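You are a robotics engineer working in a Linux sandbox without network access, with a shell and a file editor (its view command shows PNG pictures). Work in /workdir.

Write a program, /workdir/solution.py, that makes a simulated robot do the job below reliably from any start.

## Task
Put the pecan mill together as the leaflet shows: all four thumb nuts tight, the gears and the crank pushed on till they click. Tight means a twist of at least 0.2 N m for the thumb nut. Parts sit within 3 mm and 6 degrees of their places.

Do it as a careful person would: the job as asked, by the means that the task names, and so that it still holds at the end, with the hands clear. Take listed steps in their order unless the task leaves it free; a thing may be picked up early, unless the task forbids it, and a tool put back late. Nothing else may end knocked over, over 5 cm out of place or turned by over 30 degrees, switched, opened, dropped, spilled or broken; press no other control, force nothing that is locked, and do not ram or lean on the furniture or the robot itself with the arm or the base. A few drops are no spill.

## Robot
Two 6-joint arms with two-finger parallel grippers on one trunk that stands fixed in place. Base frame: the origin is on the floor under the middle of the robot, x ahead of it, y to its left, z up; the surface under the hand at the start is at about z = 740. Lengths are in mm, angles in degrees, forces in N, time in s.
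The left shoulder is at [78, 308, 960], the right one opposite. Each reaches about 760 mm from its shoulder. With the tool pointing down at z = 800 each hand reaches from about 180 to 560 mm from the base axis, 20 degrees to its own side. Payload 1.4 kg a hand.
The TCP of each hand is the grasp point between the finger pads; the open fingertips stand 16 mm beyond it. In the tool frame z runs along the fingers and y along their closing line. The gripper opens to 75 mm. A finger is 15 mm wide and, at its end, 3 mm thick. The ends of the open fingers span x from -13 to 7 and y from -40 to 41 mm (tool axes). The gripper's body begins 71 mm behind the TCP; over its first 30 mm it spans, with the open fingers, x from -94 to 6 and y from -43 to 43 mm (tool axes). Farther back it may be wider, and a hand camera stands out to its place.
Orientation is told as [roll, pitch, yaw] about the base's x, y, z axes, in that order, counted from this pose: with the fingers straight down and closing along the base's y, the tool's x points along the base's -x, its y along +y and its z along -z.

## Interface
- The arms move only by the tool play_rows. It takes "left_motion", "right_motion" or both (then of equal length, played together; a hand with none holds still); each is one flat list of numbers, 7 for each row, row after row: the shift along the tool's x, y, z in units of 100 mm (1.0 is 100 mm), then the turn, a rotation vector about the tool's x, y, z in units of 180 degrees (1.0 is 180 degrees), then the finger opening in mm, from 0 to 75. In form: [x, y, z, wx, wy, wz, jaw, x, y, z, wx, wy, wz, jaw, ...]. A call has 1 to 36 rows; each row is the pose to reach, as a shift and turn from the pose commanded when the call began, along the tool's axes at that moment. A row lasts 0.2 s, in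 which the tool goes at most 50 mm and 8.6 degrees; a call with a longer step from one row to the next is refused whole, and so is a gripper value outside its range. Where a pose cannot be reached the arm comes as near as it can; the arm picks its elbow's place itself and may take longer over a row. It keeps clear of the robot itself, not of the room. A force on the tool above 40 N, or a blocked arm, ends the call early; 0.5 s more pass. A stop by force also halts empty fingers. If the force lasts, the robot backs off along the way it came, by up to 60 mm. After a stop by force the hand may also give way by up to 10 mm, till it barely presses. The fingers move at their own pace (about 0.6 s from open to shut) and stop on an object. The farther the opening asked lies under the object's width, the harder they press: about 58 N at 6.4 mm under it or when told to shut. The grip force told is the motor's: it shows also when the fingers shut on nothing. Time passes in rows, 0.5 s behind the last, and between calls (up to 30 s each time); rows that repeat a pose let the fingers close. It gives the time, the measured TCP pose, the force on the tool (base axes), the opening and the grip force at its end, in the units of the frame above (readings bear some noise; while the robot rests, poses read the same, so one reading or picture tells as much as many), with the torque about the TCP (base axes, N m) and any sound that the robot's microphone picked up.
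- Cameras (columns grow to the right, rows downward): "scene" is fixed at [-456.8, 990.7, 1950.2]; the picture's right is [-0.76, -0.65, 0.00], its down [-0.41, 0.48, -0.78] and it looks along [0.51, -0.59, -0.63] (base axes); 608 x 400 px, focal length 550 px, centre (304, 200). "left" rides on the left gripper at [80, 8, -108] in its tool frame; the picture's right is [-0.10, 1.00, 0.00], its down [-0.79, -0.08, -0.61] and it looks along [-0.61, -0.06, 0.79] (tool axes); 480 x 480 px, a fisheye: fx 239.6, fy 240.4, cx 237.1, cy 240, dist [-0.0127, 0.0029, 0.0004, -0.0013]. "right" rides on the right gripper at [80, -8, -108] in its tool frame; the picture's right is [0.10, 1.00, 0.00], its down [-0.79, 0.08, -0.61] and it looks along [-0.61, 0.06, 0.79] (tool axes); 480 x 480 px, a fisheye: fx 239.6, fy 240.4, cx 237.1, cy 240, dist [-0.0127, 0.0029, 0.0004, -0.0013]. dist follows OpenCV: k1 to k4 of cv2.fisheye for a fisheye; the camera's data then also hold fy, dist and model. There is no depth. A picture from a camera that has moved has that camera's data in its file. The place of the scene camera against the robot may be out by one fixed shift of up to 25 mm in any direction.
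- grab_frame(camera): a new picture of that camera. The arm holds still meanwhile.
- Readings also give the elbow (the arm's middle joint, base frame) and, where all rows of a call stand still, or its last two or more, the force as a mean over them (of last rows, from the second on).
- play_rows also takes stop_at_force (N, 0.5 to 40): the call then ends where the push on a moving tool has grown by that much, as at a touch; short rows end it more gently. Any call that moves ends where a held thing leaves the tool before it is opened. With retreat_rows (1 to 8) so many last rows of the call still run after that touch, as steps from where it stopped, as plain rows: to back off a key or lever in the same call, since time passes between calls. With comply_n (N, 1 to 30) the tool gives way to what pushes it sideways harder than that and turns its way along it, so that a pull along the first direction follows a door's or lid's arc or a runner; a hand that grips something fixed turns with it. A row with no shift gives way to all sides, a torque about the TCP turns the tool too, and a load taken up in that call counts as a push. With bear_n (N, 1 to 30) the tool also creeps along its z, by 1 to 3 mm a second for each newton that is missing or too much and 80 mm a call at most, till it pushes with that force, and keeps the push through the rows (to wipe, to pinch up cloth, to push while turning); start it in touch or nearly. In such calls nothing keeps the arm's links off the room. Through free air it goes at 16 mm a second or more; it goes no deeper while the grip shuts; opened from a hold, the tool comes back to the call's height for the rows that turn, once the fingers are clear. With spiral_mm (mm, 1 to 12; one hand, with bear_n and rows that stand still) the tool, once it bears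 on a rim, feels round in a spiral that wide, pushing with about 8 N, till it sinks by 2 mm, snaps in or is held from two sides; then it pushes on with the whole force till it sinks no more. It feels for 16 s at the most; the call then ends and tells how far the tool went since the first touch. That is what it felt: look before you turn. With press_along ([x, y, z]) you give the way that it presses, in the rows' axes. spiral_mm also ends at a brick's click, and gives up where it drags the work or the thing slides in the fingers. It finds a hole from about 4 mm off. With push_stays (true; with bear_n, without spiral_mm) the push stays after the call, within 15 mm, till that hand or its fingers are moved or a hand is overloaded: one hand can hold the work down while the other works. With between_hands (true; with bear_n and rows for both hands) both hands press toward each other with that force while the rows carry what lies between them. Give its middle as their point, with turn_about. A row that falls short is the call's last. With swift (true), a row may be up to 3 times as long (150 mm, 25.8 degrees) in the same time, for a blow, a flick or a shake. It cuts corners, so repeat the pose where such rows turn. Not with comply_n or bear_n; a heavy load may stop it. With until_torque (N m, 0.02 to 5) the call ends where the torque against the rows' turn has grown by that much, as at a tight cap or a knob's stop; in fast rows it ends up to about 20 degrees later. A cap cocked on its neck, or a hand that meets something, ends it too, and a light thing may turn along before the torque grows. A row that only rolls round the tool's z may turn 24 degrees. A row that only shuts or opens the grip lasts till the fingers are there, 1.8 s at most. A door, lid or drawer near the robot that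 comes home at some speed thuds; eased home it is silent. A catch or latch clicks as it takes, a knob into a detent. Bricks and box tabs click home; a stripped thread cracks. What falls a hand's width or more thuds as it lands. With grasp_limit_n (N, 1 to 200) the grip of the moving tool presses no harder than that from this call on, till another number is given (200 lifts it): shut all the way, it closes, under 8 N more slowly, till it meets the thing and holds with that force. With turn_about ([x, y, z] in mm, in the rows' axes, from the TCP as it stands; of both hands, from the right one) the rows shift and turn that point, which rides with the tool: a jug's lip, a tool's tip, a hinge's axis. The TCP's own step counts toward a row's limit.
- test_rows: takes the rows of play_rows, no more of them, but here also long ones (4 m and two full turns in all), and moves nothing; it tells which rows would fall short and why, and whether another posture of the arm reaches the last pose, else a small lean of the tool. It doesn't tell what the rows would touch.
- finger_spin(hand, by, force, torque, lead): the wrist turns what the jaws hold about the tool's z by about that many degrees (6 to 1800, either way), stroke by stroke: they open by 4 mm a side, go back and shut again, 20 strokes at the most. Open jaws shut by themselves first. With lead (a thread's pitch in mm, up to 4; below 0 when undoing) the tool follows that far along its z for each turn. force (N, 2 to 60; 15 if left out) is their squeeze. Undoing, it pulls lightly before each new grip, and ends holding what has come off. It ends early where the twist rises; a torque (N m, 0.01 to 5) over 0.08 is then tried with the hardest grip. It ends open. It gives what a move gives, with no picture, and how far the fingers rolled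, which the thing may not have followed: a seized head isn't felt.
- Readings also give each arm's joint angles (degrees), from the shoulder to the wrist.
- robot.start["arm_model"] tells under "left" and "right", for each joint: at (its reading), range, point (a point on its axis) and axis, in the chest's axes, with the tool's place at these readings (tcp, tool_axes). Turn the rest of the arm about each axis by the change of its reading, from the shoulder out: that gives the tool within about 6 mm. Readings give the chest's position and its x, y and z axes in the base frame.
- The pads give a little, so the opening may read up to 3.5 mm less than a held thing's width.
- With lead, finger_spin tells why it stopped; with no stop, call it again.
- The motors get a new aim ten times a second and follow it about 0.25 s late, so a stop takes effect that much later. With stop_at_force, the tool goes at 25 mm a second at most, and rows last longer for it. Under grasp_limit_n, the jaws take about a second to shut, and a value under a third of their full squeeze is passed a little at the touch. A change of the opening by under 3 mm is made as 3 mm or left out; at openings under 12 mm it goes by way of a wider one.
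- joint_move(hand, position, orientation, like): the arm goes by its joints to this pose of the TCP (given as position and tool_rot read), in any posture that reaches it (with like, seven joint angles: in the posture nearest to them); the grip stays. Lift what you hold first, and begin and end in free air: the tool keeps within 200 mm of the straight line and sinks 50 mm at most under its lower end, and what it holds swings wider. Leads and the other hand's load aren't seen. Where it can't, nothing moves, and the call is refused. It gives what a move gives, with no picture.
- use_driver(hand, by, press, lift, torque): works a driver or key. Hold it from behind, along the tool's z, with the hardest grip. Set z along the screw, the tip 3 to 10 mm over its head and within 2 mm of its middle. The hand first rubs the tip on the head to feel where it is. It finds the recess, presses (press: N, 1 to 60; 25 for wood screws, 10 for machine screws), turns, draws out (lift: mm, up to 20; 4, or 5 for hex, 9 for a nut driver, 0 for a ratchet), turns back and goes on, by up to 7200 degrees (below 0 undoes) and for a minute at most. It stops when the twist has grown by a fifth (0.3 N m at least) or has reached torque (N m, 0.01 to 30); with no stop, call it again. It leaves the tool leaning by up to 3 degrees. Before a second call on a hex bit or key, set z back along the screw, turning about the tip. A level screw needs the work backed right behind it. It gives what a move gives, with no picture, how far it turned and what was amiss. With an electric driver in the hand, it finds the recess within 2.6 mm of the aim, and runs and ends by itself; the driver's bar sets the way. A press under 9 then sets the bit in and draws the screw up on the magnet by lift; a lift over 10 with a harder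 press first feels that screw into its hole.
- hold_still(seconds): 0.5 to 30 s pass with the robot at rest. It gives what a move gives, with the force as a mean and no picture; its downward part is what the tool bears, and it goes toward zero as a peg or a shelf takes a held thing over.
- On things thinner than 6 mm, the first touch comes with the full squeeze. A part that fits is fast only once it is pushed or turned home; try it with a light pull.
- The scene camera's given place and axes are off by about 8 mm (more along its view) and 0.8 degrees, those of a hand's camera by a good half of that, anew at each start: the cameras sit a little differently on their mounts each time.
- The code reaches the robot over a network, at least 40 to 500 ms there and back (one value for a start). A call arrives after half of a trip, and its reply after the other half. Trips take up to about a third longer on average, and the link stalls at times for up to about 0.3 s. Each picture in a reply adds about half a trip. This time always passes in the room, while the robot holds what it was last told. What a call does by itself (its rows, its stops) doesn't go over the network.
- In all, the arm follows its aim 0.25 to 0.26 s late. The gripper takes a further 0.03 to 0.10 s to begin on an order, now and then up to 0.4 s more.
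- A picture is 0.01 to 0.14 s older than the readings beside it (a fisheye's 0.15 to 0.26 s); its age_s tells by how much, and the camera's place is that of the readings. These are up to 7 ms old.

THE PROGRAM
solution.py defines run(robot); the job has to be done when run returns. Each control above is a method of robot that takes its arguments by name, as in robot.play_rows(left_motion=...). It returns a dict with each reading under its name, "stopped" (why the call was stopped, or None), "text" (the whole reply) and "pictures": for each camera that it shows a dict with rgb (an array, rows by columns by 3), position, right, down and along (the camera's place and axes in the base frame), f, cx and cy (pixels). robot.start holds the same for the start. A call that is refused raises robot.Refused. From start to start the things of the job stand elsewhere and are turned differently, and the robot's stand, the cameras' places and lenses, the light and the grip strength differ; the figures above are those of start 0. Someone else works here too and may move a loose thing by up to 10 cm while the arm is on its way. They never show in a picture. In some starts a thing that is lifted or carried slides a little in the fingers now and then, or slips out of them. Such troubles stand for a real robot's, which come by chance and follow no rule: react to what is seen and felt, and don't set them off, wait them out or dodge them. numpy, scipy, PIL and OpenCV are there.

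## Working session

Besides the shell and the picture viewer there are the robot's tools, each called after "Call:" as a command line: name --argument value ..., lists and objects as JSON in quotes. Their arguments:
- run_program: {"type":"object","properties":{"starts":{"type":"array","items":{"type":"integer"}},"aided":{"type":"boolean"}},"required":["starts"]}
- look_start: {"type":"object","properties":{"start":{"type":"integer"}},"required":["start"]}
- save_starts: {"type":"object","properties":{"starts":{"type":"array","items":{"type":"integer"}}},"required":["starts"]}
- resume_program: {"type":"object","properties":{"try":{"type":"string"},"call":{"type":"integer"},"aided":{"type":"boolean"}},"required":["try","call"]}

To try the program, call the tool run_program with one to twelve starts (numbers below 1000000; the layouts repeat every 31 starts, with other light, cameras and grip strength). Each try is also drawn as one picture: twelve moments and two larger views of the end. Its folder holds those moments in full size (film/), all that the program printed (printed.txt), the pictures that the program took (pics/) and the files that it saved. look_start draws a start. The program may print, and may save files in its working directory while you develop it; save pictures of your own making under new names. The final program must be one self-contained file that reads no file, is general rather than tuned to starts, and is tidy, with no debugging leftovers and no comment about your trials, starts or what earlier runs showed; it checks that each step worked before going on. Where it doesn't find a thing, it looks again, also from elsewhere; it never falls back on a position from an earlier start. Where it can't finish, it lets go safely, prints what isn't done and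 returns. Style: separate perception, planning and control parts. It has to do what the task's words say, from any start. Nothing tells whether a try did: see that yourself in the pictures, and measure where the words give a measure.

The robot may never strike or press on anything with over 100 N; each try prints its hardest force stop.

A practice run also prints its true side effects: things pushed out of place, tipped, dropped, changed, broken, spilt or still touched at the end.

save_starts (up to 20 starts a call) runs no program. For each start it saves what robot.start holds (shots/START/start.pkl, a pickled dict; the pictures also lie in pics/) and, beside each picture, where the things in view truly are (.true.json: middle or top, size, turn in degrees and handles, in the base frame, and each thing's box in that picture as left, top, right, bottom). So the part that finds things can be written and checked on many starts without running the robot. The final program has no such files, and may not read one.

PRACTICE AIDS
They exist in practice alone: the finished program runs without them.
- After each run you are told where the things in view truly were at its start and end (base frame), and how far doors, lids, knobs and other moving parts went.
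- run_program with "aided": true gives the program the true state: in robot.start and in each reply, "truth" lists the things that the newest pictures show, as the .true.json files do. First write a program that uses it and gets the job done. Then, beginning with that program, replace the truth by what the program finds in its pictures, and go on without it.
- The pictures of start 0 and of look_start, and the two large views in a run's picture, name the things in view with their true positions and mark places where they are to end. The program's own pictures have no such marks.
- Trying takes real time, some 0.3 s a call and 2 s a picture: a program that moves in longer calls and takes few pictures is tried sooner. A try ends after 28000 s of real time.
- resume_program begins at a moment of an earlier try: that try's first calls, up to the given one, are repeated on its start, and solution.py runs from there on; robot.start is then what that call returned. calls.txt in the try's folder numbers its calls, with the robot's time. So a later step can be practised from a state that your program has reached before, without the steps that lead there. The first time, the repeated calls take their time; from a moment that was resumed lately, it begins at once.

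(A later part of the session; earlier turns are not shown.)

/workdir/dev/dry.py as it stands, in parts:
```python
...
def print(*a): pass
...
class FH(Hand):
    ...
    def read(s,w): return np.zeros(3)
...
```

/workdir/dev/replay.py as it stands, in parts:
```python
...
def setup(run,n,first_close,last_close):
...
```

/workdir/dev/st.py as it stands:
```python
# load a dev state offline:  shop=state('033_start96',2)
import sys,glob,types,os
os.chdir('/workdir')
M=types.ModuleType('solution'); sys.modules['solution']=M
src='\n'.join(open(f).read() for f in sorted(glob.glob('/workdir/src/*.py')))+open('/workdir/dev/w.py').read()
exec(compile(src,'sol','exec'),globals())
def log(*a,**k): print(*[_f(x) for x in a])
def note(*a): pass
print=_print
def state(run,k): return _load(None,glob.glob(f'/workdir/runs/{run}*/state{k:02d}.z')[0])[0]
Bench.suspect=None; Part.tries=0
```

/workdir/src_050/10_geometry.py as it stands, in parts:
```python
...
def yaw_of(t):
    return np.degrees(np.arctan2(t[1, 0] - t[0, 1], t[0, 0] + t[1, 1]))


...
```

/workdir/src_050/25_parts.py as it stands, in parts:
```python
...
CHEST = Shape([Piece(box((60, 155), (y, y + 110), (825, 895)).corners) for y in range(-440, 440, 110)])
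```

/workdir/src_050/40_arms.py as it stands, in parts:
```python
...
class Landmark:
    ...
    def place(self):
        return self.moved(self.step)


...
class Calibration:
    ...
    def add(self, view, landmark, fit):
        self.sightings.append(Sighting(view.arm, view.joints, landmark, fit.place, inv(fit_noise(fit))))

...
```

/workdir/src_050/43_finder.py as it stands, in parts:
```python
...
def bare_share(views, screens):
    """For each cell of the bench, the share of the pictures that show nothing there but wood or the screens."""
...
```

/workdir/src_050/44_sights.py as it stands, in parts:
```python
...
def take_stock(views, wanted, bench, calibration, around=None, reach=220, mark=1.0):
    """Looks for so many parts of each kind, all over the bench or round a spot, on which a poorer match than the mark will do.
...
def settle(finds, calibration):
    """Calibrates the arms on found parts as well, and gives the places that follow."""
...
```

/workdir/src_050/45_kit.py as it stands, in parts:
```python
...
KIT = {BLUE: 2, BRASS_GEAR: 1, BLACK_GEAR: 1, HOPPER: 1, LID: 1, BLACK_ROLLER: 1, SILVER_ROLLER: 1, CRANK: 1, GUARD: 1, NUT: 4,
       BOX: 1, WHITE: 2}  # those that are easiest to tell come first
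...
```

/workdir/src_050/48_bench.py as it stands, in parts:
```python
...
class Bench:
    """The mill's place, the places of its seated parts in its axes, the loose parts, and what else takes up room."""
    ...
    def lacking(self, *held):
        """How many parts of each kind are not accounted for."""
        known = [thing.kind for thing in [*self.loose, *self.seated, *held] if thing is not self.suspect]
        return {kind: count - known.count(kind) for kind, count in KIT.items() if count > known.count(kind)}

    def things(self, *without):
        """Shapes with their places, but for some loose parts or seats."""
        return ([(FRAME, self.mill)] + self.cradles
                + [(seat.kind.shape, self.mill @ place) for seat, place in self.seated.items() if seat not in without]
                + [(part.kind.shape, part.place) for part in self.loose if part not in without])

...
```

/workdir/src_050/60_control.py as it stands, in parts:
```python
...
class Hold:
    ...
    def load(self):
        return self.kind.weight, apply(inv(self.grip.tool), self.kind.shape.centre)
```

```bash
cd /workdir; cat src/50_planning.py; cat src/70_job.py; sed -n 1,120p src/66_fitting.py
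```

```text
# ---------------------------------------------------------------- planning: clearances, grips and routes

ROBOT = Shape([Piece(p.corners) for p in [box((-90, 171), (-455, 455), (810, 910)), box((-80, 85), (-90, 90), (890, 1700))]
               + [barrel(80, (890, 1040), arm_base(side)[:2]) for side in SIGNS]])  # with the distance that it keeps from itself
BARRED = 1e4  # the cost of a step that is not clear


class Balls:
    """Balls as an obstacle."""

    def __init__(self, balls):
        self.balls = balls
        self.corners = np.vstack([balls[:, :3] - balls[:, 3:], balls[:, :3] + balls[:, 3:]])

    def depth(self, points):
        return (cdist(points, self.balls[:, :3]) - self.balls[:, 3]).min(axis=1)


def arm_balls(side, joints):
    """Balls along the forearm and the wrist, and round the wrist's motor."""
    stations, radii = (1, 1.25, 1.5, 1.75, 2, 2.5, 3.5, 4), (52, 52, 52, 52, 52, 52, 36, 37)
    centres = np.maximum(1 - abs(np.subtract.outer(stations, range(5))), 0) @ chain(side, joints)[0]
    return np.concatenate([centres, np.broadcast_to(np.c_[list(radii)], centres.shape[:-1] + (1,))], axis=-1)


def arm_body(side, joints, tool, balls, margin=20.0):
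    """An arm with its hand's balls as an obstacle to the other arm. The robot keeps a margin round the bulky parts."""
    balls = np.vstack([carried(tool, balls), arm_balls(side, joints)])
    balls[:, 3] += margin * (balls[:, 3] > 12.5)
    return Balls(balls), np.eye(4)


def clearance(balls, obstacles, enough=30.0, floor=TABLE):
    """For each set of balls its least distance from the bench top and the obstacles (shapes with their places)."""
    least = np.minimum(enough, (balls[..., 2] - balls[..., 3]).min(axis=-1) - floor)
    low, high = (balls[..., :3] - balls[..., 3:]).min(axis=1) - enough, (balls[..., :3] + balls[..., 3:]).max(axis=1) + enough
    for shape, place in obstacles:
        corners = apply(place, shape.corners)
        sets = np.flatnonzero((least > -3) & np.all((low < corners.max(0)) & (high > corners.min(0)), axis=1))
        if len(sets):
            local, radii = apply(inv(place), balls[sets, :, :3]), balls[sets, :, 3]
            room = np.maximum(shape.corners.min(0) - local, local - shape.corners.max(0)).max(axis=-1) - radii
            near = room < least[sets, None]
            room[near] = np.maximum(room[near], shape.depth(local[near]) - radii[near])
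            least[sets] = np.minimum(least[sets], room.min(axis=-1))
    return least


def strain(arm, ways, jaw, obstacles, least=1.0):
    """How awkward each way (a row of tool poses) is for an arm: infinite where it cannot be gone. The first obstacle is the robot."""
    joints = arm.joints(ways)
    room = leeway(joints).min(axis=-1) - np.where(np.ptp(joints, axis=-2).max(axis=-1) > 70, 99, 0)
    free = np.where(room > max(1.5 + least, 0.5), 30.0, -99.0)
    for k in range(ways.shape[1]):
        left = np.flatnonzero(free > least)
        for some in np.array_split(left, len(left) // 200 + 1) if len(left) else ():
            balls = np.concatenate([carried(ways[some, k], hand_balls(jaw)), arm_balls(arm.side, joints[some, k])], axis=1)
            free[some] = np.minimum(free[some], clearance(balls, obstacles))
    costs, clear = np.full(len(ways), np.inf), free > least
    if clear.any():
        spare = clearance(arm_balls(arm.side, joints[clear, 0]), obstacles[1:], floor=0)  # the links' places are known but roughly
        folded = np.maximum(joints[clear, 0, 2] - 148, 0)  # short levers make the force reading unsure
        costs[clear] = 8 / np.maximum(room[clear], 1) + 4 / (free[clear] - least + 1.5) + (30 - spare) ** 2 / 200 + folded / 3
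    return costs


def shifted(tools, steps):
    """Each tool pose moved by each of the steps (base axes)."""
    return np.array([shift(*step) for step in steps]) @ tools[:, None]


def backed(tools, distances):
    """Each tool pose drawn back along its fingers by each of the distances."""
    return tools[:, None] @ np.array([shift(z=-d) for d in distances])


def joint_line(a, b):
    """Joint positions, two degrees apart, from one to another."""
    return np.linspace(a, b, int(abs(np.subtract(b, a)).max() / 2) + 2)


def route(arm, start, goal, balls, obstacles, bumps, chance, laden):
    """Joint waypoints to a goal that keep a hand's balls clear, and by how much their room falls short of ample.

    Bumps are joint positions at which the arm has been stopped. A laden hand keeps low. The waypoints are None if no way is found.
    """
    def room(joints):
        free = clearance(np.concatenate([carried(arm.tool(joints), balls), arm_balls(arm.side, joints)], axis=1), obstacles)
        return np.min([free] + [2 * abs(joints - bump).max(axis=1) - 6 for bump in bumps], axis=0)

    @lru_cache(maxsize=None)
    def rate(a, b):
        steps = joint_line(a, b)
        needs = np.min([end + 1.5 * abs(steps - joints).max(axis=1) - 2 for end, joints in zip(ends, (start, goal))], axis=0)
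        free = room(steps)
        lack = np.maximum(np.minimum(needs, 25) - free, 0)
        high = np.maximum(arm.tool(steps)[:, 2, 3] - max(ceiling, TABLE + 110), 0).sum() / 25 if laden else 0
        return np.sum(lack ** 2) / 4 + high + BARRED * np.sum(free < np.minimum(needs, 4)), lack.max()

    def cost(way, limit=np.inf):
        total = np.linalg.norm(np.diff(way, axis=0), axis=1).sum() + 10 * len(way)
        for leg in sorted(zip(way, way[1:]), key=lambda leg: np.linalg.norm(np.subtract(*leg))):
            total += rate(*leg)[0] if total < limit else 0
        return total

    def exits(end):
        tool = arm.tool(end)
        steps = [70 * Z, 150 * Z, 220 * Z, -70 * tool[:3, 2], 150 * Z - 70 * unit((tool[:3, 3] - arm_base(arm.side)) * (1, 1, 0))]
        legs = [[end - lift * np.eye(6)[1]] for lift in (8, 18, 32)]
        legs += [arm.joints(shifted(tool[None], [step / 2, step])[0]) for step in steps]
        return [[end]] + [[end, *leg] for leg in legs if leeway(np.array(leg)).min() > min(2, leeway(end))]

    def detour(way):
        k = chance.integers(1, len(way))
        joints = np.add(way[k - 1], chance.random() * np.subtract(way[k], way[k - 1]))
        joints += chance.normal((0, -0.7, 0, 0, 0, 0)) * chance.choice((5, 14))
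        return [*way[:k], np.clip(joints, LIMITS[:, 0] + 3, LIMITS[:, 1] - 3), *way[k + chance.integers(1 + (k + 1 < len(way))):]]

    ends, ceiling, best = room(np.array([start, goal])), arm.tool(np.array([start, goal]))[:, 2, 3].max(), (np.inf, None)
    ways = [out + in_[::-1] for out in exits(start) for in_ in exits(goal)]
    for count in range(len(ways) + 200):
        if count >= len(ways) and best[0] < cost(best[1], 0) + (30 if count < len(ways) + 50 else BARRED):
            break
        way = [tuple(joints) for joints in (ways[count] if count < len(ways) else detour(best[1]))]
        best = min(best, (cost(way, best[0]), way), key=lambda option: option[0])
    return np.array(best[1][1:]) if best[0] < BARRED else None, max(rate(*leg)[1] for leg in zip(best[1], best[1][1:]))


SURVEY = np.array([[-28, 11, 99, 71, 90, -28], [-21, 40, 57, 71, 89, 59], [14, 38, 60, 67, 91, -76],
                   [42, 32, 68, 68, 91, -28], [26, 39, 58, 68, 89, 66], [21, 7, 103, 70, 90, 21]], float)
PARK = np.array([-45, 0, 105, 70, 90, -15], float)
OVERHEAD = 955.0


Outlook = namedtuple("Outlook", "distances pitches lowest")
GAZE = Outlook((250, 300, 360), (-50, -35, -20, -5, 10), TABLE + 120)
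CLOSE = GAZE._replace(distances=(170, 220, 280))
SIDELONG = Outlook((165, 195), (-57, -46, -35), TABLE + 55)


def lookouts(arm, target, outlook):
    """Joint positions at which a hand's camera sees a spot clear of the fingers."""
    sight = np.array([-0.31, 0, 0.95])
    tools = np.array([pose(target, turn(Z, yaw) @ turn(Y, 180 + pitch) @ turn(X, roll)) @ shift(*-far * sight - arm.mount[:3, 3])
                      for yaw in range(0, 360, 20) for pitch in outlook.pitches for roll in (-30, -15, 0, 15, 30)
                      for far in outlook.distances])
    joints = arm.joints(tools)
    balls = np.concatenate([carried(tools, hand_balls(75)), arm_balls(arm.side, joints)], axis=1)
    return joints[(leeway(joints) > 6) & ((balls[..., 2] - balls[..., 3]).min(axis=1) > outlook.lowest - 18)]


def spread_out(choices, taken, count):
    """So many of the choices, each as unlike the taken ones as can be."""
    taken = list(taken)
    for _ in range(count if len(choices) else 0):
        taken.append(choices[np.linalg.norm(choices[:, None] - np.array(taken), axis=2).min(axis=1).argmax()])
        yield taken[-1]
# ---------------------------------------------------------------- the job

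MISHAPS = (Trouble, ArithmeticError, LookupError, ValueError)  # a reckoning, too, may fail on odd readings


def recover(shop, troubles):
    """Brings the hands and what is known of the bench in order again after a step has gone wrong in some ways."""
    spots, bench, trouble = [], shop.bench, troubles[-1]
    if isinstance(trouble, PartAstray):
        bench.loose = [part for part in bench.loose if part is not trouble.part]
        spots.append(trouble.part.place[:3, 3])
    for hand in shop.hands:
        if hand.hold and hand.width < EMPTY:
            spots.append(hand.tool[:3, 3])
            hand.hold = None
        if not hand.hold and abs(hand.goal - PARK).max() > 5:
            if hand.jaw == 0:
                hand.grip(hand.width + 12)
            hand.withdraw(30)
    if isinstance(trouble, MillAstray):
        ways = shop.locate_mill([]).place @ SPINS[::12]  # seated parts hide what tells its front from its back
        bench.mill = ways[gap(bench.mill, ways)[1].argmin()]
    hand = holder(shop)
    if hand and len(troubles) % 3 == 0:
        bench.spurned.append((hand.arm, hand.hold.meant))
        hand.hold.lost = True
    if hand and (hand.hold.lost or not has_hold(hand, hand.hold.grip.width)):
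        put_back(shop, hand)
    elif spots and shop.lacking():
        shop.search(spots)
    for part in [part for part in bench.loose if part.tries > 1]:
        shop.look_again(part)
    if isinstance(trouble, OutOfReach) or isinstance(trouble, Awkward) and sum(isinstance(t, Awkward) for t in troubles) % 2 == 0:
        bench.shunned.append(bench.mill)
        stand_mill(shop)


def attempt(shop, step, *arguments):
    """Does a step, and tries again when it goes wrong."""
    troubles = []
    for hand in shop.hands:
        hand.bumps.clear()
    while len(troubles) < 16:
        try:
            if troubles and shop.bench:
                recover(shop, troubles)
            return step(shop, *arguments)
        except MISHAPS as trouble:
            troubles.append(trouble)
            print(f"Trying again: {trouble}.")
            log("TROUBLE", trouble, trace=True)  #D
    raise troubles[-1]


def steps():
    """The job's steps in the leaflet's order, each with what it is called."""
    yield "finding the parts", Shop.survey
    yield "standing the frame within reach", stand_mill
    for seat in LEAFLET:
        yield f"putting the {seat.kind.name} in", put_in, BOX_START if seat is BOX_SEAT else seat
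        if seat is BOX_SEAT:
            yield "sliding the catch box home", slide_box_home
        if seat in NUT_SEATS:
            yield "tightening the thumb nut", screw_down, seat


def clear_away(shop):
    """Lays down what is still held, and takes the hands out of the way."""
    if holder(shop):
        put_back(shop, holder(shop))
    for hand in shop.hands:
        shop.park(hand)


def run(robot):
    shop, left = Shop(robot), list(steps())
    shop, left = dev_begin(robot, shop, left)  #D
    try:
        while left:
            dev_step(shop, left)  #D
            if dev_attempt(shop, left): continue  #D
            attempt(shop, *left[0][1:])
            left.pop(0)
    except MISHAPS as trouble:
        print(f"Giving up: {trouble}. Not done: {'; '.join(step[0] for step in left)}.")
    try:
        attempt(shop, clear_away)
    except MISHAPS as trouble:
        print(f"The hands are not clear: {trouble}.")
    if not left:
        print("The mill is put together.")
    dev_end(shop)  #D
# ---------------------------------------------------------------- control: work on the mill

DRAG_FORCE, DRAG_RADIUS = 9.0, 0.075  # the frame's friction on the bench (N), and how far from its middle that acts (m)
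DRAG_GIVE = 6.0  # mm by which the arm and the grip give way in a drag


def grasp_mill(shop, hand, tool, jaw, back):
    """Shuts a hand on the mill at a pose in its axes, coming from so far back. Gives the mill's place as that hand sees it."""
    planned = shop.bench.mill
    shop.go(hand, planned @ tool @ shift(z=-back), jaw)
    mill = shop.look_at_mill(hand, hand.look())
    if gap(planned, mill)[0] > 15:
        raise Trouble("the mill stands a little elsewhere")
    hand.arrive(mill @ tool @ shift(z=6 - back), 6 * (mill @ tool)[:3, 2], 2.5)
    hand.glide(mill @ tool, pace=3)
    log("  grasp mill", pose_step(inv(mill @ tool) @ hand.tool))  #D
    hand.grip(0)
    if hand.width < EMPTY:
        raise Trouble("the fingers have missed the mill")
    return mill


def drag(shop, way):
    """Slides the frame along a way, or along as much of it as one grip allows. False if no grip allows any."""
    bench = shop.bench
    arm, grip, count = plan_drag(shop.arms, bench, way, bench.clutter)
    if not arm:
        arm, grip, count = plan_drag(shop.arms, bench, way, [])
    if not arm:
        return False
    log("drag", arm.side, grip.width, count, len(way), "to", way[count - 1][:2, 3].round(), round(yaw_of(way[count - 1])))  #D
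    hand = shop.call(arm)
    bench.tried[MILL].append(grip.tool)
    held = inv(upright(grasp_mill(shop, hand, grip.tool, grip.width + DRAG_SLACK, DRAG_HOVER))) @ hand.tool
    places = [blend(a, b, share) for a, b in zip(way, way[1:count]) for share in (0.5, 1)]
    far, wide = gap(*places[-2:])
    beyond, extra = blend(*places[-2:], 1 + DRAG_GIVE / (far + 1.3 * wide + 0.5)), np.zeros(3)
    places += [beyond] * 5
    try:
        for here, there in zip([way[0]] + places, places):
            if here is not there:
                step, angle = (there - here)[:3, 3] / 1000, np.radians(wrap(yaw_of(there) - yaw_of(here)))
                rate = np.hypot(np.linalg.norm(step), DRAG_RADIUS * angle) + 1e-6
                force = DRAG_FORCE * step / rate
                torque = DRAG_FORCE * DRAG_RADIUS ** 2 * angle / rate + np.cross(-there[:3, :3] @ held[:3, 3] / 1000, force)[2]
            pull = force + np.r_[extra[:2], 6.0]
            hand.lean(there @ held, pull, (torque + extra[2]) * Z + np.cross(-0.025 * Z, pull))
            rise = (hand.tool - there @ held)[2, 3]
            miss = np.r_[(there @ held - hand.tool)[:2, 3], wrap(yaw_of(there) - yaw_of(hand.tool @ inv(held)))]
            extra = np.clip(0.95 * extra + miss * (0.15, 0.15, 0.06) * (2 if there is beyond else 1), (-12, -12, -1.2), (12, 12, 1.2))
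            log("  drag", miss, round(rise, 1), extra, hand.read("force"), hand.width, true_mill_now(shop))  #D
            if np.linalg.norm(miss[:2]) > 60:
                raise Trouble("the mill does not follow the hand")
            if rise > 10:  # it begins to tip
                hand.lean(shift(z=-rise) @ shift(*-0.1 * rise * force) @ hand.tool, np.zeros(3))
                break
            if there is beyond and np.linalg.norm(miss * (1, 1, 1.3)) < 3.5:
                break
    finally:
        bench.mill = upright(hand.tool @ inv(held))
        hand.release(grip.width + DRAG_SLACK, DRAG_HOVER)
    bench.tried[MILL].pop()
    bench.mill = upright(shop.look_at_mill(hand, hand.look(), 8, 3))
    return True


def stand_mill(shop):
    """Stands the frame where the hands reach all its seats, and clears the room round it."""
    bench, goal, drags, reconsidered = shop.bench, None, 0, False
    for _ in range(16):
        if holder(shop):
            set_aside(shop, holder(shop), bench.mill, footprint((LANE, bench.mill)))
        drags *= goal is not None
        shove = plan_shove(shop.arms, bench, goal, drags)
        if not shove:
            raise Trouble("there is no place for the mill within reach")
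        goal = shove.way[-1]
        log("shove", goal[:2, 3].round(), round(yaw_of(goal)), len(shove.way), [p.kind.name for p in shove.in_the_way])  #D
        for part in dict.fromkeys(shove.in_the_way + stranded(shop.arms, bench, goal, bench.loose)):
            if not move_aside(shop, part, goal, shove.kept_free) and part in shove.in_the_way:
                bench.fixed.append(part)
        if any(part in bench.fixed for part in shove.in_the_way):
            goal = None
        elif sum(gap(bench.mill, goal)) < 0.1:
            if reconsidered or not hemmed_in(shop.arms, bench):
                return
            goal, reconsidered = None, True
        elif (drags := drags + 1) > 5 or not drag(shop, shove.way):
            bench.shunned.append(goal)
            goal = None
    raise Trouble("the mill does not come to its place")


HOPS = (0, 3, -3, 6, 0, -6)  # mm toward the camera, which tells a held part's distance the least


class Insertion:
    """A held part on its way into a seat."""

    def __init__(self, hand, seat, mill, stop):
        self.hand, self.seat, self.grip = hand, seat, hand.hold.grip.tool
        self.goal, self.out, self.probes = mill @ stop, mill[:3, :3] @ seat.out, 0
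        self.across = unit(np.cross(self.out, (self.goal @ self.grip @ hand.arm.mount - self.goal)[:3, 3] + 0.1 * X))

    @property
    def short(self):
        return self.out @ (self.hand.tool @ inv(self.grip) - self.goal)[:3, 3]

    def move_to(self, short):
        self.hand.glide(shift(*short * self.out) @ self.goal @ self.grip, pace=2.5)

    def probe(self, hop, short):
        """Hops aside and feels round in a spiral, pressing lightly and twisting to and fro. True if the part sinks."""
        step, shares = hop * np.cross(self.across, self.out), np.linspace(0, 1, 27)[1:]
        place = shift(*step + short * self.out) @ self.goal
        if self.probes:
            self.hand.glide(shift(*4 * self.out) @ self.hand.tool, shift(*4 * self.out) @ place @ self.grip, pace=2)
        places = [pose(place[:3, 3] + 4.5 * r * turn(self.out, angle) @ self.across,
                       turn(self.out, self.seat.twist * r * np.sin(np.radians(1.7 * angle))) @ place[:3, :3])
                  for r, angle in zip(np.sqrt(shares) * np.minimum(1, 13 * (1 - shares)), 810 * shares + 110 * self.probes)]
```

```bash
cd /workdir; cat src/48_bench.py; cat src/62_shop.py; cat dev/dry.py; cat dev/r233.py; cat runs/052_start226/printed.txt | head -60; cat runs/052_start250/printed.txt | head -60
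```

```text
# ---------------------------------------------------------------- planning: what is known of the bench

CELLS = bench_grid(CELL)[:, :, 0, :2]


def cell_of(points):
    index = np.round((points[..., :2] - CELLS[0, 0]) / CELL).astype(int)
    return tuple(np.clip(index[..., k], 0, CELLS.shape[k] - 1) for k in (0, 1))


def footprint(*things):
    """The cells within the convex outline of shapes at their places."""
    rows, columns = cell_of(np.vstack([apply(place, shape.corners) for shape, place in things]))
    return cv2.fillConvexPoly(np.zeros(CELLS.shape[:2], np.uint8), cv2.convexHull(np.int32(np.c_[columns, rows])), 1) > 0


def opened(cells, size):
    return cv2.morphologyEx(np.uint8(cells), cv2.MORPH_OPEN, np.ones((size, size))) > 0


class Clutter:
    """Whatever else stands on the bench, as an obstacle. Wide things are taken to rise away from the robot."""

    def __init__(self, covered):
        height = np.float32(opened(covered, 9))[::2, ::2]
        for row in range(1, len(height)):
            height[row] *= min(1, row) * np.minimum(height[row - 1] + 4 * CELL, 270)
        levels = np.arange(1, 330, 2 * CELL)
        self.distance = np.float16(2 * CELL * distance_transform_edt(height[..., None] < levels) - CELL)
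        self.corners = np.array([[*CELLS[0, 0], TABLE], [*CELLS[-1, -1], TABLE + 270]])

    def depth(self, points):
        rows, columns = cell_of(points)
        levels = np.clip(np.round((points[:, 2] - TABLE) / (2 * CELL)).astype(int), 0, self.distance.shape[2] - 1)
        return self.distance[rows // 2, columns // 2, levels]


def grounded(kind, place):
    """A measured place of a part, raised if it has the part sunk in the bench."""
    return shift(z=max(0.0, TABLE - apply(place, kind.shape.corners)[:, 2].min())) @ place


def repeat_costs(tried, tools):
    """What some tool poses cost for being like those that have been tried."""
    return sum(4 * (np.add(*gap(tool, tools)) < 22) for tool in tried)


class Part:
    def __init__(self, kind, place, tried=()):
        self.kind, self.place = kind, grounded(kind, place)
        self.tried = tried  # tool poses at which a part of its kind has not been taken well
        self.tries = 0  # how often a hand has gone for it since it was found or last taken
        self.put_back = 0  # how often it has been laid down again for want of a sure hold

    @property
    def doubt(self):
        return bench_doubt(self.place, 6, self.kind.lift, 4)

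    @property
    def strikes(self):
        return sum(gap(tool, self.place)[0] < 70 for tool in self.tried)


class Bench:
    """The mill's place, the places of its seated parts in its axes, the loose parts, and what else takes up room."""

    def __init__(self, mill):
        self.mill, self.seated, self.turned, self.loose, self.cradles = mill, {}, {}, [], []
        self.fixed, self.shunned = [], []  # parts that cannot be moved aside, and places of the mill that have not served
        self.spurned, self.handled = [], set()  # arms and grips that have not served, and kinds that may have fallen
        self.tried, self.suspect = defaultdict(list), None  # the suspect is a loose part that may be something else
        self.covered, self.top, self.clutter = np.zeros(CELLS.shape[:2], bool), np.zeros(CELLS.shape[:2], bool), []

    def add(self, kind, place):
        self.loose.append(Part(kind, place, self.tried[kind]))
        if kind in ROLLERS and place[2, 3] > TABLE + 23.5:
            self.cradles.append((CRADLE, flat_pose(*place[:2, 3], heading(place[:3, 1]) - 90, place[2, 3])))
            self.match_rollers()

    def match_rollers(self):
        """Rollers that share a cradle point the same way, which the silver one's long shaft shows best."""
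        pair = [part for kind in ROLLERS for part in self.loose if part.kind is kind and part.place[2, 3] > TABLE + 23.5]
        if len(pair) == 2 and pair[0].place[:3, 1] @ pair[1].place[:3, 1] < -0.9:
            pair[0].place = pair[0].place @ spin(Z, 180)

    def lacking(self, *held):
        """How many parts of each kind are not accounted for."""
        known = [thing.kind for thing in [*self.loose, *self.seated, *held] if thing is not self.suspect]
        return {kind: count - known.count(kind) for kind, count in KIT.items() if count > known.count(kind)}

    def things(self, *without):
        """Shapes with their places, but for some loose parts or seats."""
        return ([(FRAME, self.mill)] + self.cradles
                + [(seat.kind.shape, self.mill @ place) for seat, place in self.seated.items() if seat not in without]
                + [(part.kind.shape, part.place) for part in self.loose if part not in without])

    def obstacles(self, *without):
        return [(ROBOT, np.eye(4))] + self.things(*without)

    def chart(self, bare):
        """Takes note of the cells that do not look bare. Between and behind the known things there surely is bench."""
        things = self.things()
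        self.top |= footprint(*things, *[(shape, shift(150, 100 * i) @ place) for shape, place in things for i in SIGNS])
        self.covered = opened(~bare, 2)
        self.clutter = [(Clutter(self.covered & ~footprint(*things)), np.eye(4))]

    def room(self, without=(), kept_free=False):
        """For each cell the distance to the nearest thing; the bench is taken to end just beyond its sure part."""
        taken = self.covered | kept_free | (distance_transform_edt(~self.top) > 12 / CELL)
        for thing in self.things(*without):
            taken |= footprint(thing)
        return CELL * distance_transform_edt(~taken)
# ---------------------------------------------------------------- control: getting about and looking round

UNKNOWN = [(ROBOT, np.eye(4)), (Shape([box((-500, 1500), (-900, 900), (700, OVERHEAD - 30))]), np.eye(4))]
SLIM = 4.0  # the opening at which the fingers hide the least


class Shop:
    """Both hands, and what they know of the bench."""

    def __init__(self, robot):
        self.link = Link(robot)
        self.hands = [Hand(self.link, name) for name in SIDES]
        self.arms = [hand.arm for hand in self.hands]
        self.calibration, self.bench, self.chance = Calibration(self.arms), None, np.random.default_rng(0)

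    def hand(self, arm):
        return self.hands[self.arms.index(arm)]

    def other(self, hand):
        return self.hands[hand is self.hands[0]]

    def lacking(self):
        return self.bench.lacking(*[hand.hold for hand in self.hands if hand.hold])

    @staticmethod
    def balls(hand, jaw=None):
        """Balls round a hand and what it holds, in tool axes; also with the fingers at another opening."""
        narrow, wide = sorted((round(hand.width), round(hand.width if jaw is None else jaw)))
        held = [carried(inv(hand.hold.grip.tool), hand.hold.kind.balls)] if hand.hold else []
        return np.vstack([hand_balls(wide), hand_balls(narrow)[:60 * (wide > narrow + 8):3], *held])

    def body(self, hand):
        return arm_body(hand.side, hand.joints, hand.tool, self.balls(hand))

    def go(self, hand, goal, jaw=None):
        """Takes a hand round all that is known to a pose or to joint angles. If it meets something, it backs off."""
        if hand.jaw == 0 and not hand.hold:
            hand.release(hand.width + 12)
        start, goal = hand.goal, hand.arm.joints(goal) if goal.ndim == 2 else goal
        obstacles = (self.bench.obstacles() if self.bench else UNKNOWN) + [self.body(self.other(hand))]
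        for clutter in (self.bench.clutter if self.bench else [], []) if leeway(goal) > -2 else ():
            way, lack = route(hand.arm, start, goal, self.balls(hand, jaw), obstacles + clutter, hand.bumps, self.chance, bool(hand.hold))
            if lack > 15: log("  route lacks", round(lack), way is not None and len(way), bool(clutter))  #D
            if way is not None:
                try:
                    return hand.travel(way, jaw, max(35 - lack, 14))
                except Stopped as stop:
                    if "left the tool" not in str(stop):
                        hand.retrace([start, *way])
                    raise
        raise NoWay(f"the {hand.name} hand finds no way")

    def park(self, hand):
        if abs(hand.goal - PARK).max() > 5:
            self.go(hand, PARK)

    def call(self, arm):
        """The hand of an arm, with the other one out of its way."""
        hand = self.hand(arm)
        self.park(self.other(hand))
        return hand

    def vantages(self, hand, spot, outlook, screens):
        """Joint positions, well clear of all that is known, at which a hand sees a spot past some screens."""
        choices = lookouts(hand.arm, spot, outlook)
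        tools, obstacles = hand.arm.tool(choices), self.bench.obstacles() + self.bench.clutter
        obstacles += [self.body(other) for other in self.hands if other.hold]
        clear = np.isfinite(strain(hand.arm, tools[:, None], OPEN, obstacles, 4.0))
        clear &= clearance(carried(tools, hand_balls(OPEN)), obstacles) > 25
        for shape, place in screens:
            target = apply(inv(place), [spot])
            if shape.depth(target)[0] > 5 and shape.radius > 50:
                clear[clear] = [not shape.hides(target, eye, 4.0)[0] for eye in (inv(place) @ tools[clear] @ hand.arm.mount)[:, :3, 3]]
        return choices[clear]

    def gaze(self, hand, spot, count, outlook=GAZE):
        """Up to so many pictures of a spot, one after the other, from unlike sides."""
        if self.bench:
            choices = self.vantages(hand, spot, outlook, self.bench.things() if spot[2] < TABLE + 140 else [])
        else:
            choices = lookouts(hand.arm, spot, outlook._replace(lowest=OVERHEAD))
        for joints in spread_out(choices, [*SURVEY, *hand.lookouts[-9:]], min(count, len(choices))):
            hand.lookouts.append(joints)
            try:
                self.go(self.call(hand.arm), joints, SLIM)
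            except (Stopped, NoWay):
                continue
            yield hand.look()

    def gaze_near(self, spot, count, outlook=GAZE):
        """Pictures of a spot by the free hand that is nearer to it, and by the other if these are too few."""
        hands = sorted((hand for hand in self.hands if not hand.hold), key=lambda hand: -hand.side * spot[1])
        return islice((view for hand in hands for view in self.gaze(hand, spot, count, outlook)), count)

    def overview(self):
        views = []
        for hand in self.hands:
            if not hand.hold:
                for joints in SURVEY:
                    self.go(self.call(hand.arm), joints, SLIM)
                    views.append(hand.look())
        return views

    def fit_mounts(self, start):
        """Finds how the cameras sit on the hands."""
        views = []
        for hand in self.hands:
            own = [View(start["pictures"][hand.name], hand.arm, hand.width)]
            hand.travel([PARK], OPEN)
            own.append(hand.look())
            hand.arm.mount = inv(max((fit_mount(view) for view in own), key=lambda fit: fit.score).place)
            views += own
        return views

    def locate_mill(self, views):
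        """Finds the frame from closer pictures of where some pictures show red, or of where it was. These are added to them."""
        for count in (4, 7):
            spot = spot_mill(views)[0] if views else self.bench.mill[:3, 3]
            target = spot + (TOP if self.bench else 90) * Z
            close = [view for hand in self.hands if not hand.hold for view in self.gaze(hand, target, count)]
            views += close
            mill = find_mill(close, spot, self.calibration) if close else None
            if mill:
                return mill
        raise Trouble("the mill's frame is not to be found")

    def survey(self):
        """Finds the frame, the parts and the free room on the bench."""
        views = self.fit_mounts(self.link.robot.start) + self.overview()
        mill = self.locate_mill(views)
        finds, doubtful = take_stock(views, KIT, Bench(mill.place), self.calibration)
        places = settle(finds, self.calibration)
        self.bench = Bench(mill.place)
        for find, place in zip(finds, places):
            self.bench.add(find.kind, place)
        log("stock", self.bench.mill[:2, 3], round(yaw_of(self.bench.mill)), "lacking", [k.name for k in self.lacking()], [a.errors for a in self.arms])  #D
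        self.chart(views)
        if self.lacking():
            self.search(doubtful, views)
            self.chart(views)

    def chart(self, views):
        self.bench.chart(bare_share(views, self.bench.things() + [(CHEST, np.eye(4))]) > 0.5)

    def search(self, spots, views=None, marks=(1.0, 0.96, 0.91, 0.85)):
        """Looks for the lacking parts: at some spots, and then wherever the pictures show the least. Each round has its mark."""
        views, around = ([], spots[0] if spots else None) if views is None else (views, None)
        for attempt, mark in enumerate(marks):
            if attempt == 2 and around is not None or not (spots or views):
                views, around = views + self.overview(), None
            for spot in spots[:3]:
                views += self.gaze_near(np.r_[spot[:2], TABLE + 10], 3, CLOSE if attempt else GAZE)
            for spot in list(least_seen(views, self.bench, 2, around)) if attempt or around is None else ():
                views += self.gaze_near(spot, 3)
            finds, spots = take_stock(views, self.lacking(), self.bench, self.calibration, around, mark=mark)
            for find in finds:
                self.bench.add(find.kind, self.inspect(find) if find.kind.tumbles and find.kind in self.bench.handled else find.place)
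            log("search", attempt, len(views), [(f.kind.name, f.place[:3, 3].round(), round(f.score, 2)) for f in finds], "doubtful", np.round(spots))  #D
            if not self.lacking():
                return

    def look_again(self, part):
        """Looks anew for a part that has been tried for in vain. It may have fallen over, or be something that only looks like it."""
        self.bench.handled.add(part.kind)
        if part.strikes > 3:
            self.bench.suspect = part
            self.search([], marks=(1.03, 1.03))
        self.bench.loose.remove(part)
        if self.lacking():
            self.search([part.place[:3, 3]])

    def inspect(self, find):
        """The place of a found part by pictures from close by and low down, which tell better how it lies."""
        spot = apply(find.place, find.kind.shape.centre)
        views = list(self.gaze_near(spot, 4, SIDELONG))
        views += self.gaze_near(spot, 5 - len(views), CLOSE._replace(distances=(170, 220)))
        finds = take_stock(views, {find.kind: 1}, self.bench, self.calibration, spot, 70)[0] if len(views) > 2 else []
        log("  inspect", len(views), [(f.place[:3, 3], f.place[:3, 2] * 10, round(f.score, 2)) for f in [find, *finds]], true_all(self, find.kind))  #D
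        for view in views[:3]: note(view, "inspect", ((finds or [find])[0].kind.shape, inv(view.camera) @ (finds or [find])[0].place, [view.hand]))  #D
        return (finds or [find])[0].place

    def look_at_mill(self, hand, view, sideways=3.0, yaw=1.0):
        """The mill's place as a hand sees it from where it is, which is what counts for that hand's next moves."""
        held = [(hand.hold.kind.shape, hand.tool @ inv(hand.hold.grip.tool))] if hand.hold else []
        mill, match = sight_mill(view, self.bench, self.calibration, held, sideways, yaw)
        log("  mill", hand.name, round(match, 2), pose_step(inv(self.bench.mill) @ mill))  #D
        if match < 0.4:
            raise MillAstray("the mill is not where it was")
        far, wide = gap(upright(mill), self.bench.mill)
        if far > 6 or wide > 2.5:
            self.bench.mill = upright(mill)
        return mill
# kinematic dry run of the real control flow with perfect perception:  dry.py [n...]
exec(open('/workdir/dev/st.py').read())
import pickle
K={k.name:k for k in KIT}; OUT=[]; RNG=np.random.default_rng(int(os.environ.get('SEED',0)))
def log(*a,trace=False):
    if a[0] in('take','lay','hand over','rake','shove','drag','put back','TROUBLE','insert','FAILED'): OUT.append(' '.join(_f(x) for x in a[:5 if a[0] in('shove','take') else 3 if a[0] in ('lay','rake') else 2]).replace('.0',''))
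    if a[0]=='  braces' and a[1]==0: OUT.append('NOBRACE')
def print(*a): pass
class L:
    heard=''; clicked=False
class FH(Hand):
    def __init__(s,name,arm): s.name,s.side,s.jaw,s.hold,s.arm=name,SIDES[name],OPEN,None,arm; s.aim=s.goal=s.j=PARK.copy(); s.trim=np.zeros(6); s.bumps=[]; s.lookouts=[]; s.adrift=False; s.w=OPEN; s.stop=6
    joints=property(lambda s:s.j); width=property(lambda s:s.w)
    def read(s,w): return np.zeros(3)
    def play(s,aims,jaw=None):
        s.j=s.aim=np.clip(s.goal,LIMITS[:,0],LIMITS[:,1])
        if jaw is not None: s.jaw=float(np.ravel(jaw)[-1]); s.w=s.jaw or s.stop
    def look(s): return types.SimpleNamespace(arm=s.arm)
def sight_part(view,kind,place,things,doubt): return place,1.3
_seize=seize
def seize(hand,pick,tool): hand.stop=pick.grip.width; m=_seize(hand,pick,tool); return m+np.r_[RNG.normal(0,1.2,3),0,RNG.normal(0,1),0]
def feel_down(shop,pick,tool,rel): return tool
def check_hold(hand,view): return False
def look_from_aside(*a): pass
def confirm(*a): pass
def look_at_seat(shop,view,seat,wanted): return shop.bench.mill,pose_step(inv(wanted)@shop.bench.seated[seat])
Shop.look_at_mill=lambda s,h,v,a=3,b=1: s.bench.mill@(flat_pose(*RNG.normal(0,2.5,2),RNG.normal(0,1.5)) if a==8 else shift(*RNG.normal(0,1.5,3)))
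Insertion.feel_in=lambda s:(s.move_to(0),True)[1]; Insertion.is_captive=lambda s:True
def press_against(shop,ins,brace):
    h=shop.other(ins.hand)
    if brace is not None: grasp_mill(shop,h,brace,BRACE_JAW,50); h.release(BRACE_JAW)
    shop.link.clicked=True
_put=put_in
def put_in(shop,seat): shop.link.clicked=False; _put(shop,seat)
Strokes.run_down=lambda s:setattr(s,'turned',6.5); Strokes.tighten=lambda s:True
_rake=plan_rake; PEND=[]
def plan_rake(arms,b,part):
    r=_rake(arms,b,part)
    if r: PEND.append((part.kind,shift(*.8*r.step)@part.place))
    return r
_pb=put_back
def put_back(shop,hand): PEND.append((hand.hold.kind,hand.hold.part.place)); _pb(shop,hand)
_rec=recover
def recover(shop,c):
    t=c[-1]
    if isinstance(t,PartAstray): PEND.append((t.part.kind,t.part.place))
    _rec(shop,c)
def _search(s,spots,views=None,marks=None):
    while PEND:
        k,p=PEND.pop()
        if k in s.lacking(): s.bench.add(k,p)
Shop.search=_search
_take=take
def take(shop,pick):
    if not np.isfinite(bench_strains(pick.arm,[pick.grip],pick.place[None],shop.bench.clutter,slack=pick.jaw-pick.grip.width)).all(): OUT.append('CLUT '+pick.part.kind.name)
    return _take(shop,pick)
def true_seat(*a): return ""
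def dev_askew(*a): pass
def one(n):
    if n>150: s0=state(f'*start{n}',1); arms,b=s0.arms,s0.bench
    else:
        A,M,P,B=pickle.load(open(f'/workdir/data/full{n}.pkl','rb')); arms=[Arm(s,a[0]) for s,a in zip((1,-1),A)]
        for a,(mo,e) in zip(arms,A): a.errors=e
        b=Bench(M)
        for k,pl in P: b.add(K[k],pl)
        b.chart(B>.5)
    OUT.clear(); PEND.clear()
    for k,c in b.lacking().items():
        OUT.append(f'LACK {k.name}')
    s=object.__new__(Shop); s.link=L(); s.hands=[FH(nm,a) for nm,a in zip(SIDES,arms)]; s.arms=arms; s.bench=b; s.chance=np.random.default_rng(0)
    s.calibration=types.SimpleNamespace(doubt=lambda v,p:0); t=time.process_time(); fails=0
    for name,step,*args in list(steps())[1:]:
        if step in(put_in,screw_down) and args[0] not in b.seated and args[0].kind in s.lacking() and not any(p.kind is args[0].kind for p in b.loose): b.seated[args[0]]=args[0].place; continue
        try: attempt(s,step,*args)
        except Trouble as e:
            log('FAILED',name); fails+=1; break
        except Exception: OUT.append('CRASH '+traceback.format_exc()[-400:]); fails+=1; break
    open(f'/workdir/data/dry{n}.txt','w').write('\n'.join(OUT)); c=lambda w:sum(o.startswith(w) for o in OUT)
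    _print(n,'FAIL'*fails,b.mill[:2,3].round(),round(yaw_of(b.mill)),f"take {c('take')} meet {c('hand over')} drag {c('drag')} rake {c('rake')} t{time.process_time()-t:.0f}",[o[8:60] if o[0]=='T' else o for o in OUT if o.startswith(('TROUBLE','FAILED','CRASH','NOBRACE','LACK','CLUT'))][:6],flush=True)
if __name__=='__main__':
    import multiprocessing as mp
    with mp.Pool(int(os.environ.get('J',2))) as p: p.map(one,[int(a) for a in sys.argv[1:]] or range(62,93),1)
exec(open('/workdir/dev/replay.py').read())
V,cal,mill,arms=setup('049_start233',233,16,24)
print(mill.place[:3,3])
_ex=examine
def examine(guesses,*a):
    f=_ex(guesses,*a)
    if f.kind is WHITE: print('   ex',round(guesses[0].score,2),f.place[:3,3].round(),f.place[:3,2].round(1),round(f.score,2),[round(x.score,2) for _,x in f.sightings])
    return f
finds,doubt=take_stock(V[:24],KIT,Bench(mill.place),cal)
for f in finds: print(f.kind.name,f.place[:3,3].round(),round(f.score,2))
print(np.round(doubt))
places=settle(finds,cal); b=Bench(mill.place)
for f,p in zip(finds,places): b.add(f.kind,p)
for n,mark in ((36,1),(40,.96)):
    if not b.lacking(): break
    print(n,[k.name for k in b.lacking()])
    finds,doubt=take_stock(V[:n],b.lacking(),b,cal,None,mark=mark)
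    for f in finds: print(f.kind.name,f.place[:3,3].round(),round(f.score,2)); b.add(f.kind,f.place)
    print(np.round(doubt))
Trying again: there is no room for the thumb nut.
Trying again: there is no room for the thumb nut.
Trying again: there is no room for the thumb nut.
Trying again: the silver roller is not where it was.
Trying again: the silver roller is not where it was.
Trying again: the silver roller has slid in the fingers.
Trying again: the thumb nut is not where it was.
Trying again: the thumb nut is not where it was.
Trying again: the thumb nut is not where it was.
Trying again: the thumb nut is not where it was.
Trying again: the mill keeps the hands from the thumb nut.
Trying again: there is no place for the mill within reach.
Trying again: the thumb nut is not where it was.
Trying again: the thumb nut is not where it was.
Trying again: the thumb nut is not where it was.
Trying again: the thumb nut is not where it was.
Trying again: the mill keeps the hands from the thumb nut.
Trying again: there is no place for the mill within reach.
Trying again: the thumb nut is not where it was.
Trying again: the thumb nut is not where it was.
Trying again: the thumb nut is not where it was.
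Trying again: the thumb nut is not where it was.
Giving up: the thumb nut is not where it was. Not done: putting the thumb nut in; tightening the thumb nut; putting the black gear in; putting the brass gear in; putting the crank in; putting the finger guard in; putting the hopper lid in.
Trying again: the fingers have missed the silver roller.
Trying again: the fingers have missed the silver roller.
Trying again: the blue bearing is not where it was.
Trying again: the left arm stopped: left hand out of reach, approached as far as the arm can: row 7 (row 7: the arm would meet the robot's body; short by 3.0 mm and 0.0 degrees).
Trying again: the thumb nut lies a little elsewhere.
Trying again: the thumb nut sits askew in the left hand.
Trying again: the crank is not where it was.
Trying again: the crank is not where it was.
Trying again: the crank is not where it was.
Trying again: the crank is not where it was.
Trying again: the mill keeps the hands from the crank.
Trying again: there is no place for the mill within reach.
Trying again: the crank is not where it was.
Trying again: the crank is not where it was.
Trying again: the crank is not where it was.
Trying again: the crank is not where it was.
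Trying again: the mill keeps the hands from the crank.
Trying again: there is no place for the mill within reach.
Trying again: the crank is not where it was.
Trying again: the crank is not where it was.
Trying again: the crank is not where it was.
Trying again: the crank is not where it was.
Giving up: the crank is not where it was. Not done: putting the crank in; putting the finger guard in; putting the hopper lid in.
```

```bash
cd /workdir; cat dev/replay.py; cat > dev/mkfull.py <<'E'
exec(open('/workdir/dev/replay.py').read())
import pickle
run,n=sys.argv[1],int(sys.argv[2])
V,cal,mill,arms=setup(f'{run}_start{n}',n,16,24)
finds,doubt=take_stock(V[:24],KIT,Bench(mill.place),cal)
places=settle(finds,cal); b=Bench(mill.place)
for f,p in zip(finds,places): b.add(f.kind,p); print(f.kind.name,p[:3,3].round(),round(f.score,2))
print('mill',mill.place[:3,3],yaw_of(mill.place),'lacking',[k.name for k in b.lacking()])
B=bare_share(V[:24],b.things()+[(CHEST,np.eye(4))])
pickle.dump(([(a.mount,a.errors) for a in arms],mill.place,[(f.kind.name,p) for f,p in zip(finds,places)],B),open(f'/workdir/data/full{n}.pkl','wb'))
E
sed -i 's/if n>150: s0=state/if n>150 and not os.path.exists(f"\/workdir\/data\/full{n}.pkl"): s0=state/' dev/dry.py
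export OMP_NUM_THREADS=1; (time python3 dev/mkfull.py 052 226 > data/mk226.txt 2>&1 &) ; time python3 dev/mkfull.py 052 250 > data/mk250.txt 2>&1; sleep 8; cat data/mk226.txt data/mk250.txt
```

```text
# replay of a clean run's survey from its saved pictures:  from replay import *
exec(open('/workdir/dev/st.py').read())
import json,re,pickle
from PIL import Image
def pics(run):
    r=glob.glob(f'/workdir/runs/{run}*')[0]; out=[]
    for p in sorted(glob.glob(r+'/pics/*.png'),key=lambda f:int(re.match(r'\d+',f.split('/')[-1]).group())):
        if 'scene' in p: continue
        d=json.load(open(p[:-3]+'json')); d['rgb']=np.array(Image.open(p).convert('RGB')); d['name']=p.split('/')[-1][:-4]; out.append(d)
    return out
def truth(n):
    T={}
    for f in glob.glob(f'/workdir/shots/{n}/pics/*.true.json'):
        d=json.load(open(f)); d=d if isinstance(d,list) else d.get('things',d)
        for t in d: T[t['name'],tuple(np.round(t.get('middle',t.get('top'))))]=t
    return T
def setup(run,n,first_close,last_close):
    st=pickle.load(open(f'/workdir/shots/{n}/start.pkl','rb')); P=pics(run)
    link=types.SimpleNamespace(reply=st); hands={nm:Hand(link,nm) for nm in SIDES}; arms=[h.arm for h in hands.values()]
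    V=[View(p,hands[p['name'].split('_')[1]].arm,OPEN if k<4 else SLIM) for k,p in enumerate(P)]
    for a in arms: a.mount=inv(max((fit_mount(v) for v in V[:4] if v.arm is a),key=lambda f:f.score).place)
    cal=Calibration(arms); spot=spot_mill(V[:first_close])[0]
    mill=find_mill(V[first_close:last_close],spot,cal)
    return V,cal,mill,arms
blue bearing [452. 475. 737.] 1.45
blue bearing [539. 453. 739.] 1.39
brass gear [321.  29. 740.] 1.34
black gear [ 475. -253.  740.] 1.3
hopper [ 608. -149.  740.] 1.47
hopper lid [ 461. -135.  740.] 1.4
black roller [687. 301. 767.] 1.38
silver roller [698. 233. 768.] 1.34
crank [ 575. -400.  751.] 1.33
finger guard [ 469. -368.  740.] 1.53
thumb nut [395. -16. 740.] 1.2
thumb nut [ 344. -181.  740.] 1.19
thumb nut [ 627. -277.  740.] 1.14
thumb nut [687. 154. 740.] 1.03
catch box [417. 187. 740.] 1.21
white bearing [397.  82. 740.] 1.54
white bearing [531. 168. 739.] 1.35
mill [541.2  38.3 740. ] 1.1126518428702583 lacking []
blue bearing [541. 410. 739.] 1.45
blue bearing [339. 499. 739.] 1.45
brass gear [ 326. -340.  740.] 1.27
black gear [ 227. -334.  740.] 1.3
hopper [ 324. -180.  740.] 1.51
hopper lid [ 468. -442.  740.] 1.21
black roller [556. 302. 768.] 1.27
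silver roller [524. 243. 767.] 1.44
crank [150.  92. 751.] 1.13
finger guard [ 290. -458.  740.] 1.55
thumb nut [ 212. -176.  740.] 1.25
thumb nut [232. -21. 740.] 1.21
thumb nut [ 204. -259.  740.] 1.2
thumb nut [ 474. -296.  740.] 1.18
catch box [323. 224. 740.] 1.24
white bearing [200. 467. 741.] 1.49
white bearing [166. 321. 740.] 1.42
mill [395.9  45.8 740. ] -29.990803555255166 lacking []
real	0m18.875s
user	0m17.674s
sys	0m0.894s

real	0m22.636s
user	0m21.663s
sys	0m0.422s
```

```bash
cd /workdir; export OMP_NUM_THREADS=1; cat > dev/tr.py <<'E'
import json,glob,sys
n=sys.argv[1]; T={}
for f in glob.glob(f'/workdir/shots/{n}/pics/*.true.json'):
    d=json.load(open(f)); d=d if isinstance(d,list) else d.get('things',d)
    for t in d: T[t['name'],tuple(t.get('middle',t.get('top')))]=t
for k,t in sorted(T.items()): print(k,t.get('turn'),t.get('size'))
E
python3 dev/tr.py 226; time J=2 timeout 200 python3 dev/dry.py 226 250; head -30 data/dry226.txt; echo; head -30 data/dry250.txt
```

```text
226  [433. 156.] -15 take 24 meet 4 drag 1 rake 0 t55 []
250  [359. 101.] 18 take 20 meet 0 drag 1 rake 3 t116 []
shove [435 150] -15 11 [catch box white bearing white bearing thumb nut]
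take catch box [417 187 740] 1 cost
lay catch box [676 420 740]
take white bearing [397 82 740] 1 cost
lay white bearing [364 -132 740]
take white bearing [531 168 740] 1 cost
lay white bearing [388 -72 740]
take thumb nut [395 -16 740] -1 cost
lay thumb nut [496 -72 740]
take thumb nut [687 154 740] 1 cost
lay thumb nut [544 240 740]
drag 1
shove [433 156] -15 2 []
take brass gear [321 29 740] -1 cost
lay brass gear [496 0 740]
take catch box [676 420 740] 1 cost
lay catch box [400 12 740]
take catch box [400 12 740] -1 cost
insert catch box
take white bearing [388 -72 740] 1 cost
insert white bearing
take white bearing [364 -132 740] 1 cost
insert white bearing
take black roller [687 301 767] 1 cost
hand over black roller
hand over black roller
insert black roller
take silver roller [698 233 768] 1 cost
hand over silver roller
hand over silver roller

shove [360 100] 15 9 []
drag -1
shove [359 101] 18 2 []
take catch box [323 224 740] 1 cost
insert catch box
take white bearing [200 467 741] 1 cost
lay white bearing [304 252 740]
take white bearing [304 252 740] 1 cost
insert white bearing
rake white bearing [166 321 740]
take white bearing [226 321 740] 1 cost
lay white bearing [340 240 740]
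take white bearing [340 240 740] 1 cost
insert white bearing
take black roller [556 302 768] 1 cost
insert black roller
take silver roller [524 243 767] 1 cost
insert silver roller
take blue bearing [339 499 740] 1 cost
insert blue bearing
take blue bearing [541 410 740] 1 cost
insert blue bearing
take hopper [324 -180 740] -1 cost
insert hopper
take thumb nut [474 -296 740] -1 cost
insert thumb nut
take thumb nut [232 -21 740] 1 cost
insert thumb nut
take thumb nut [212 -176 740] 1 cost
insert thumb nutTraceback (most recent call last):
  File "/workdir/dev/tr.py", line 5, in <module>
    for t in d: T[t['name'],tuple(t.get('middle',t.get('top')))]=t
                            ~~~~~^^^^^^^^^^^^^^^^^^^^^^^^^^^^^^
TypeError: 'NoneType' object is not iterable

real	1m59.691s
user	2m51.269s
sys	0m2.103s
```

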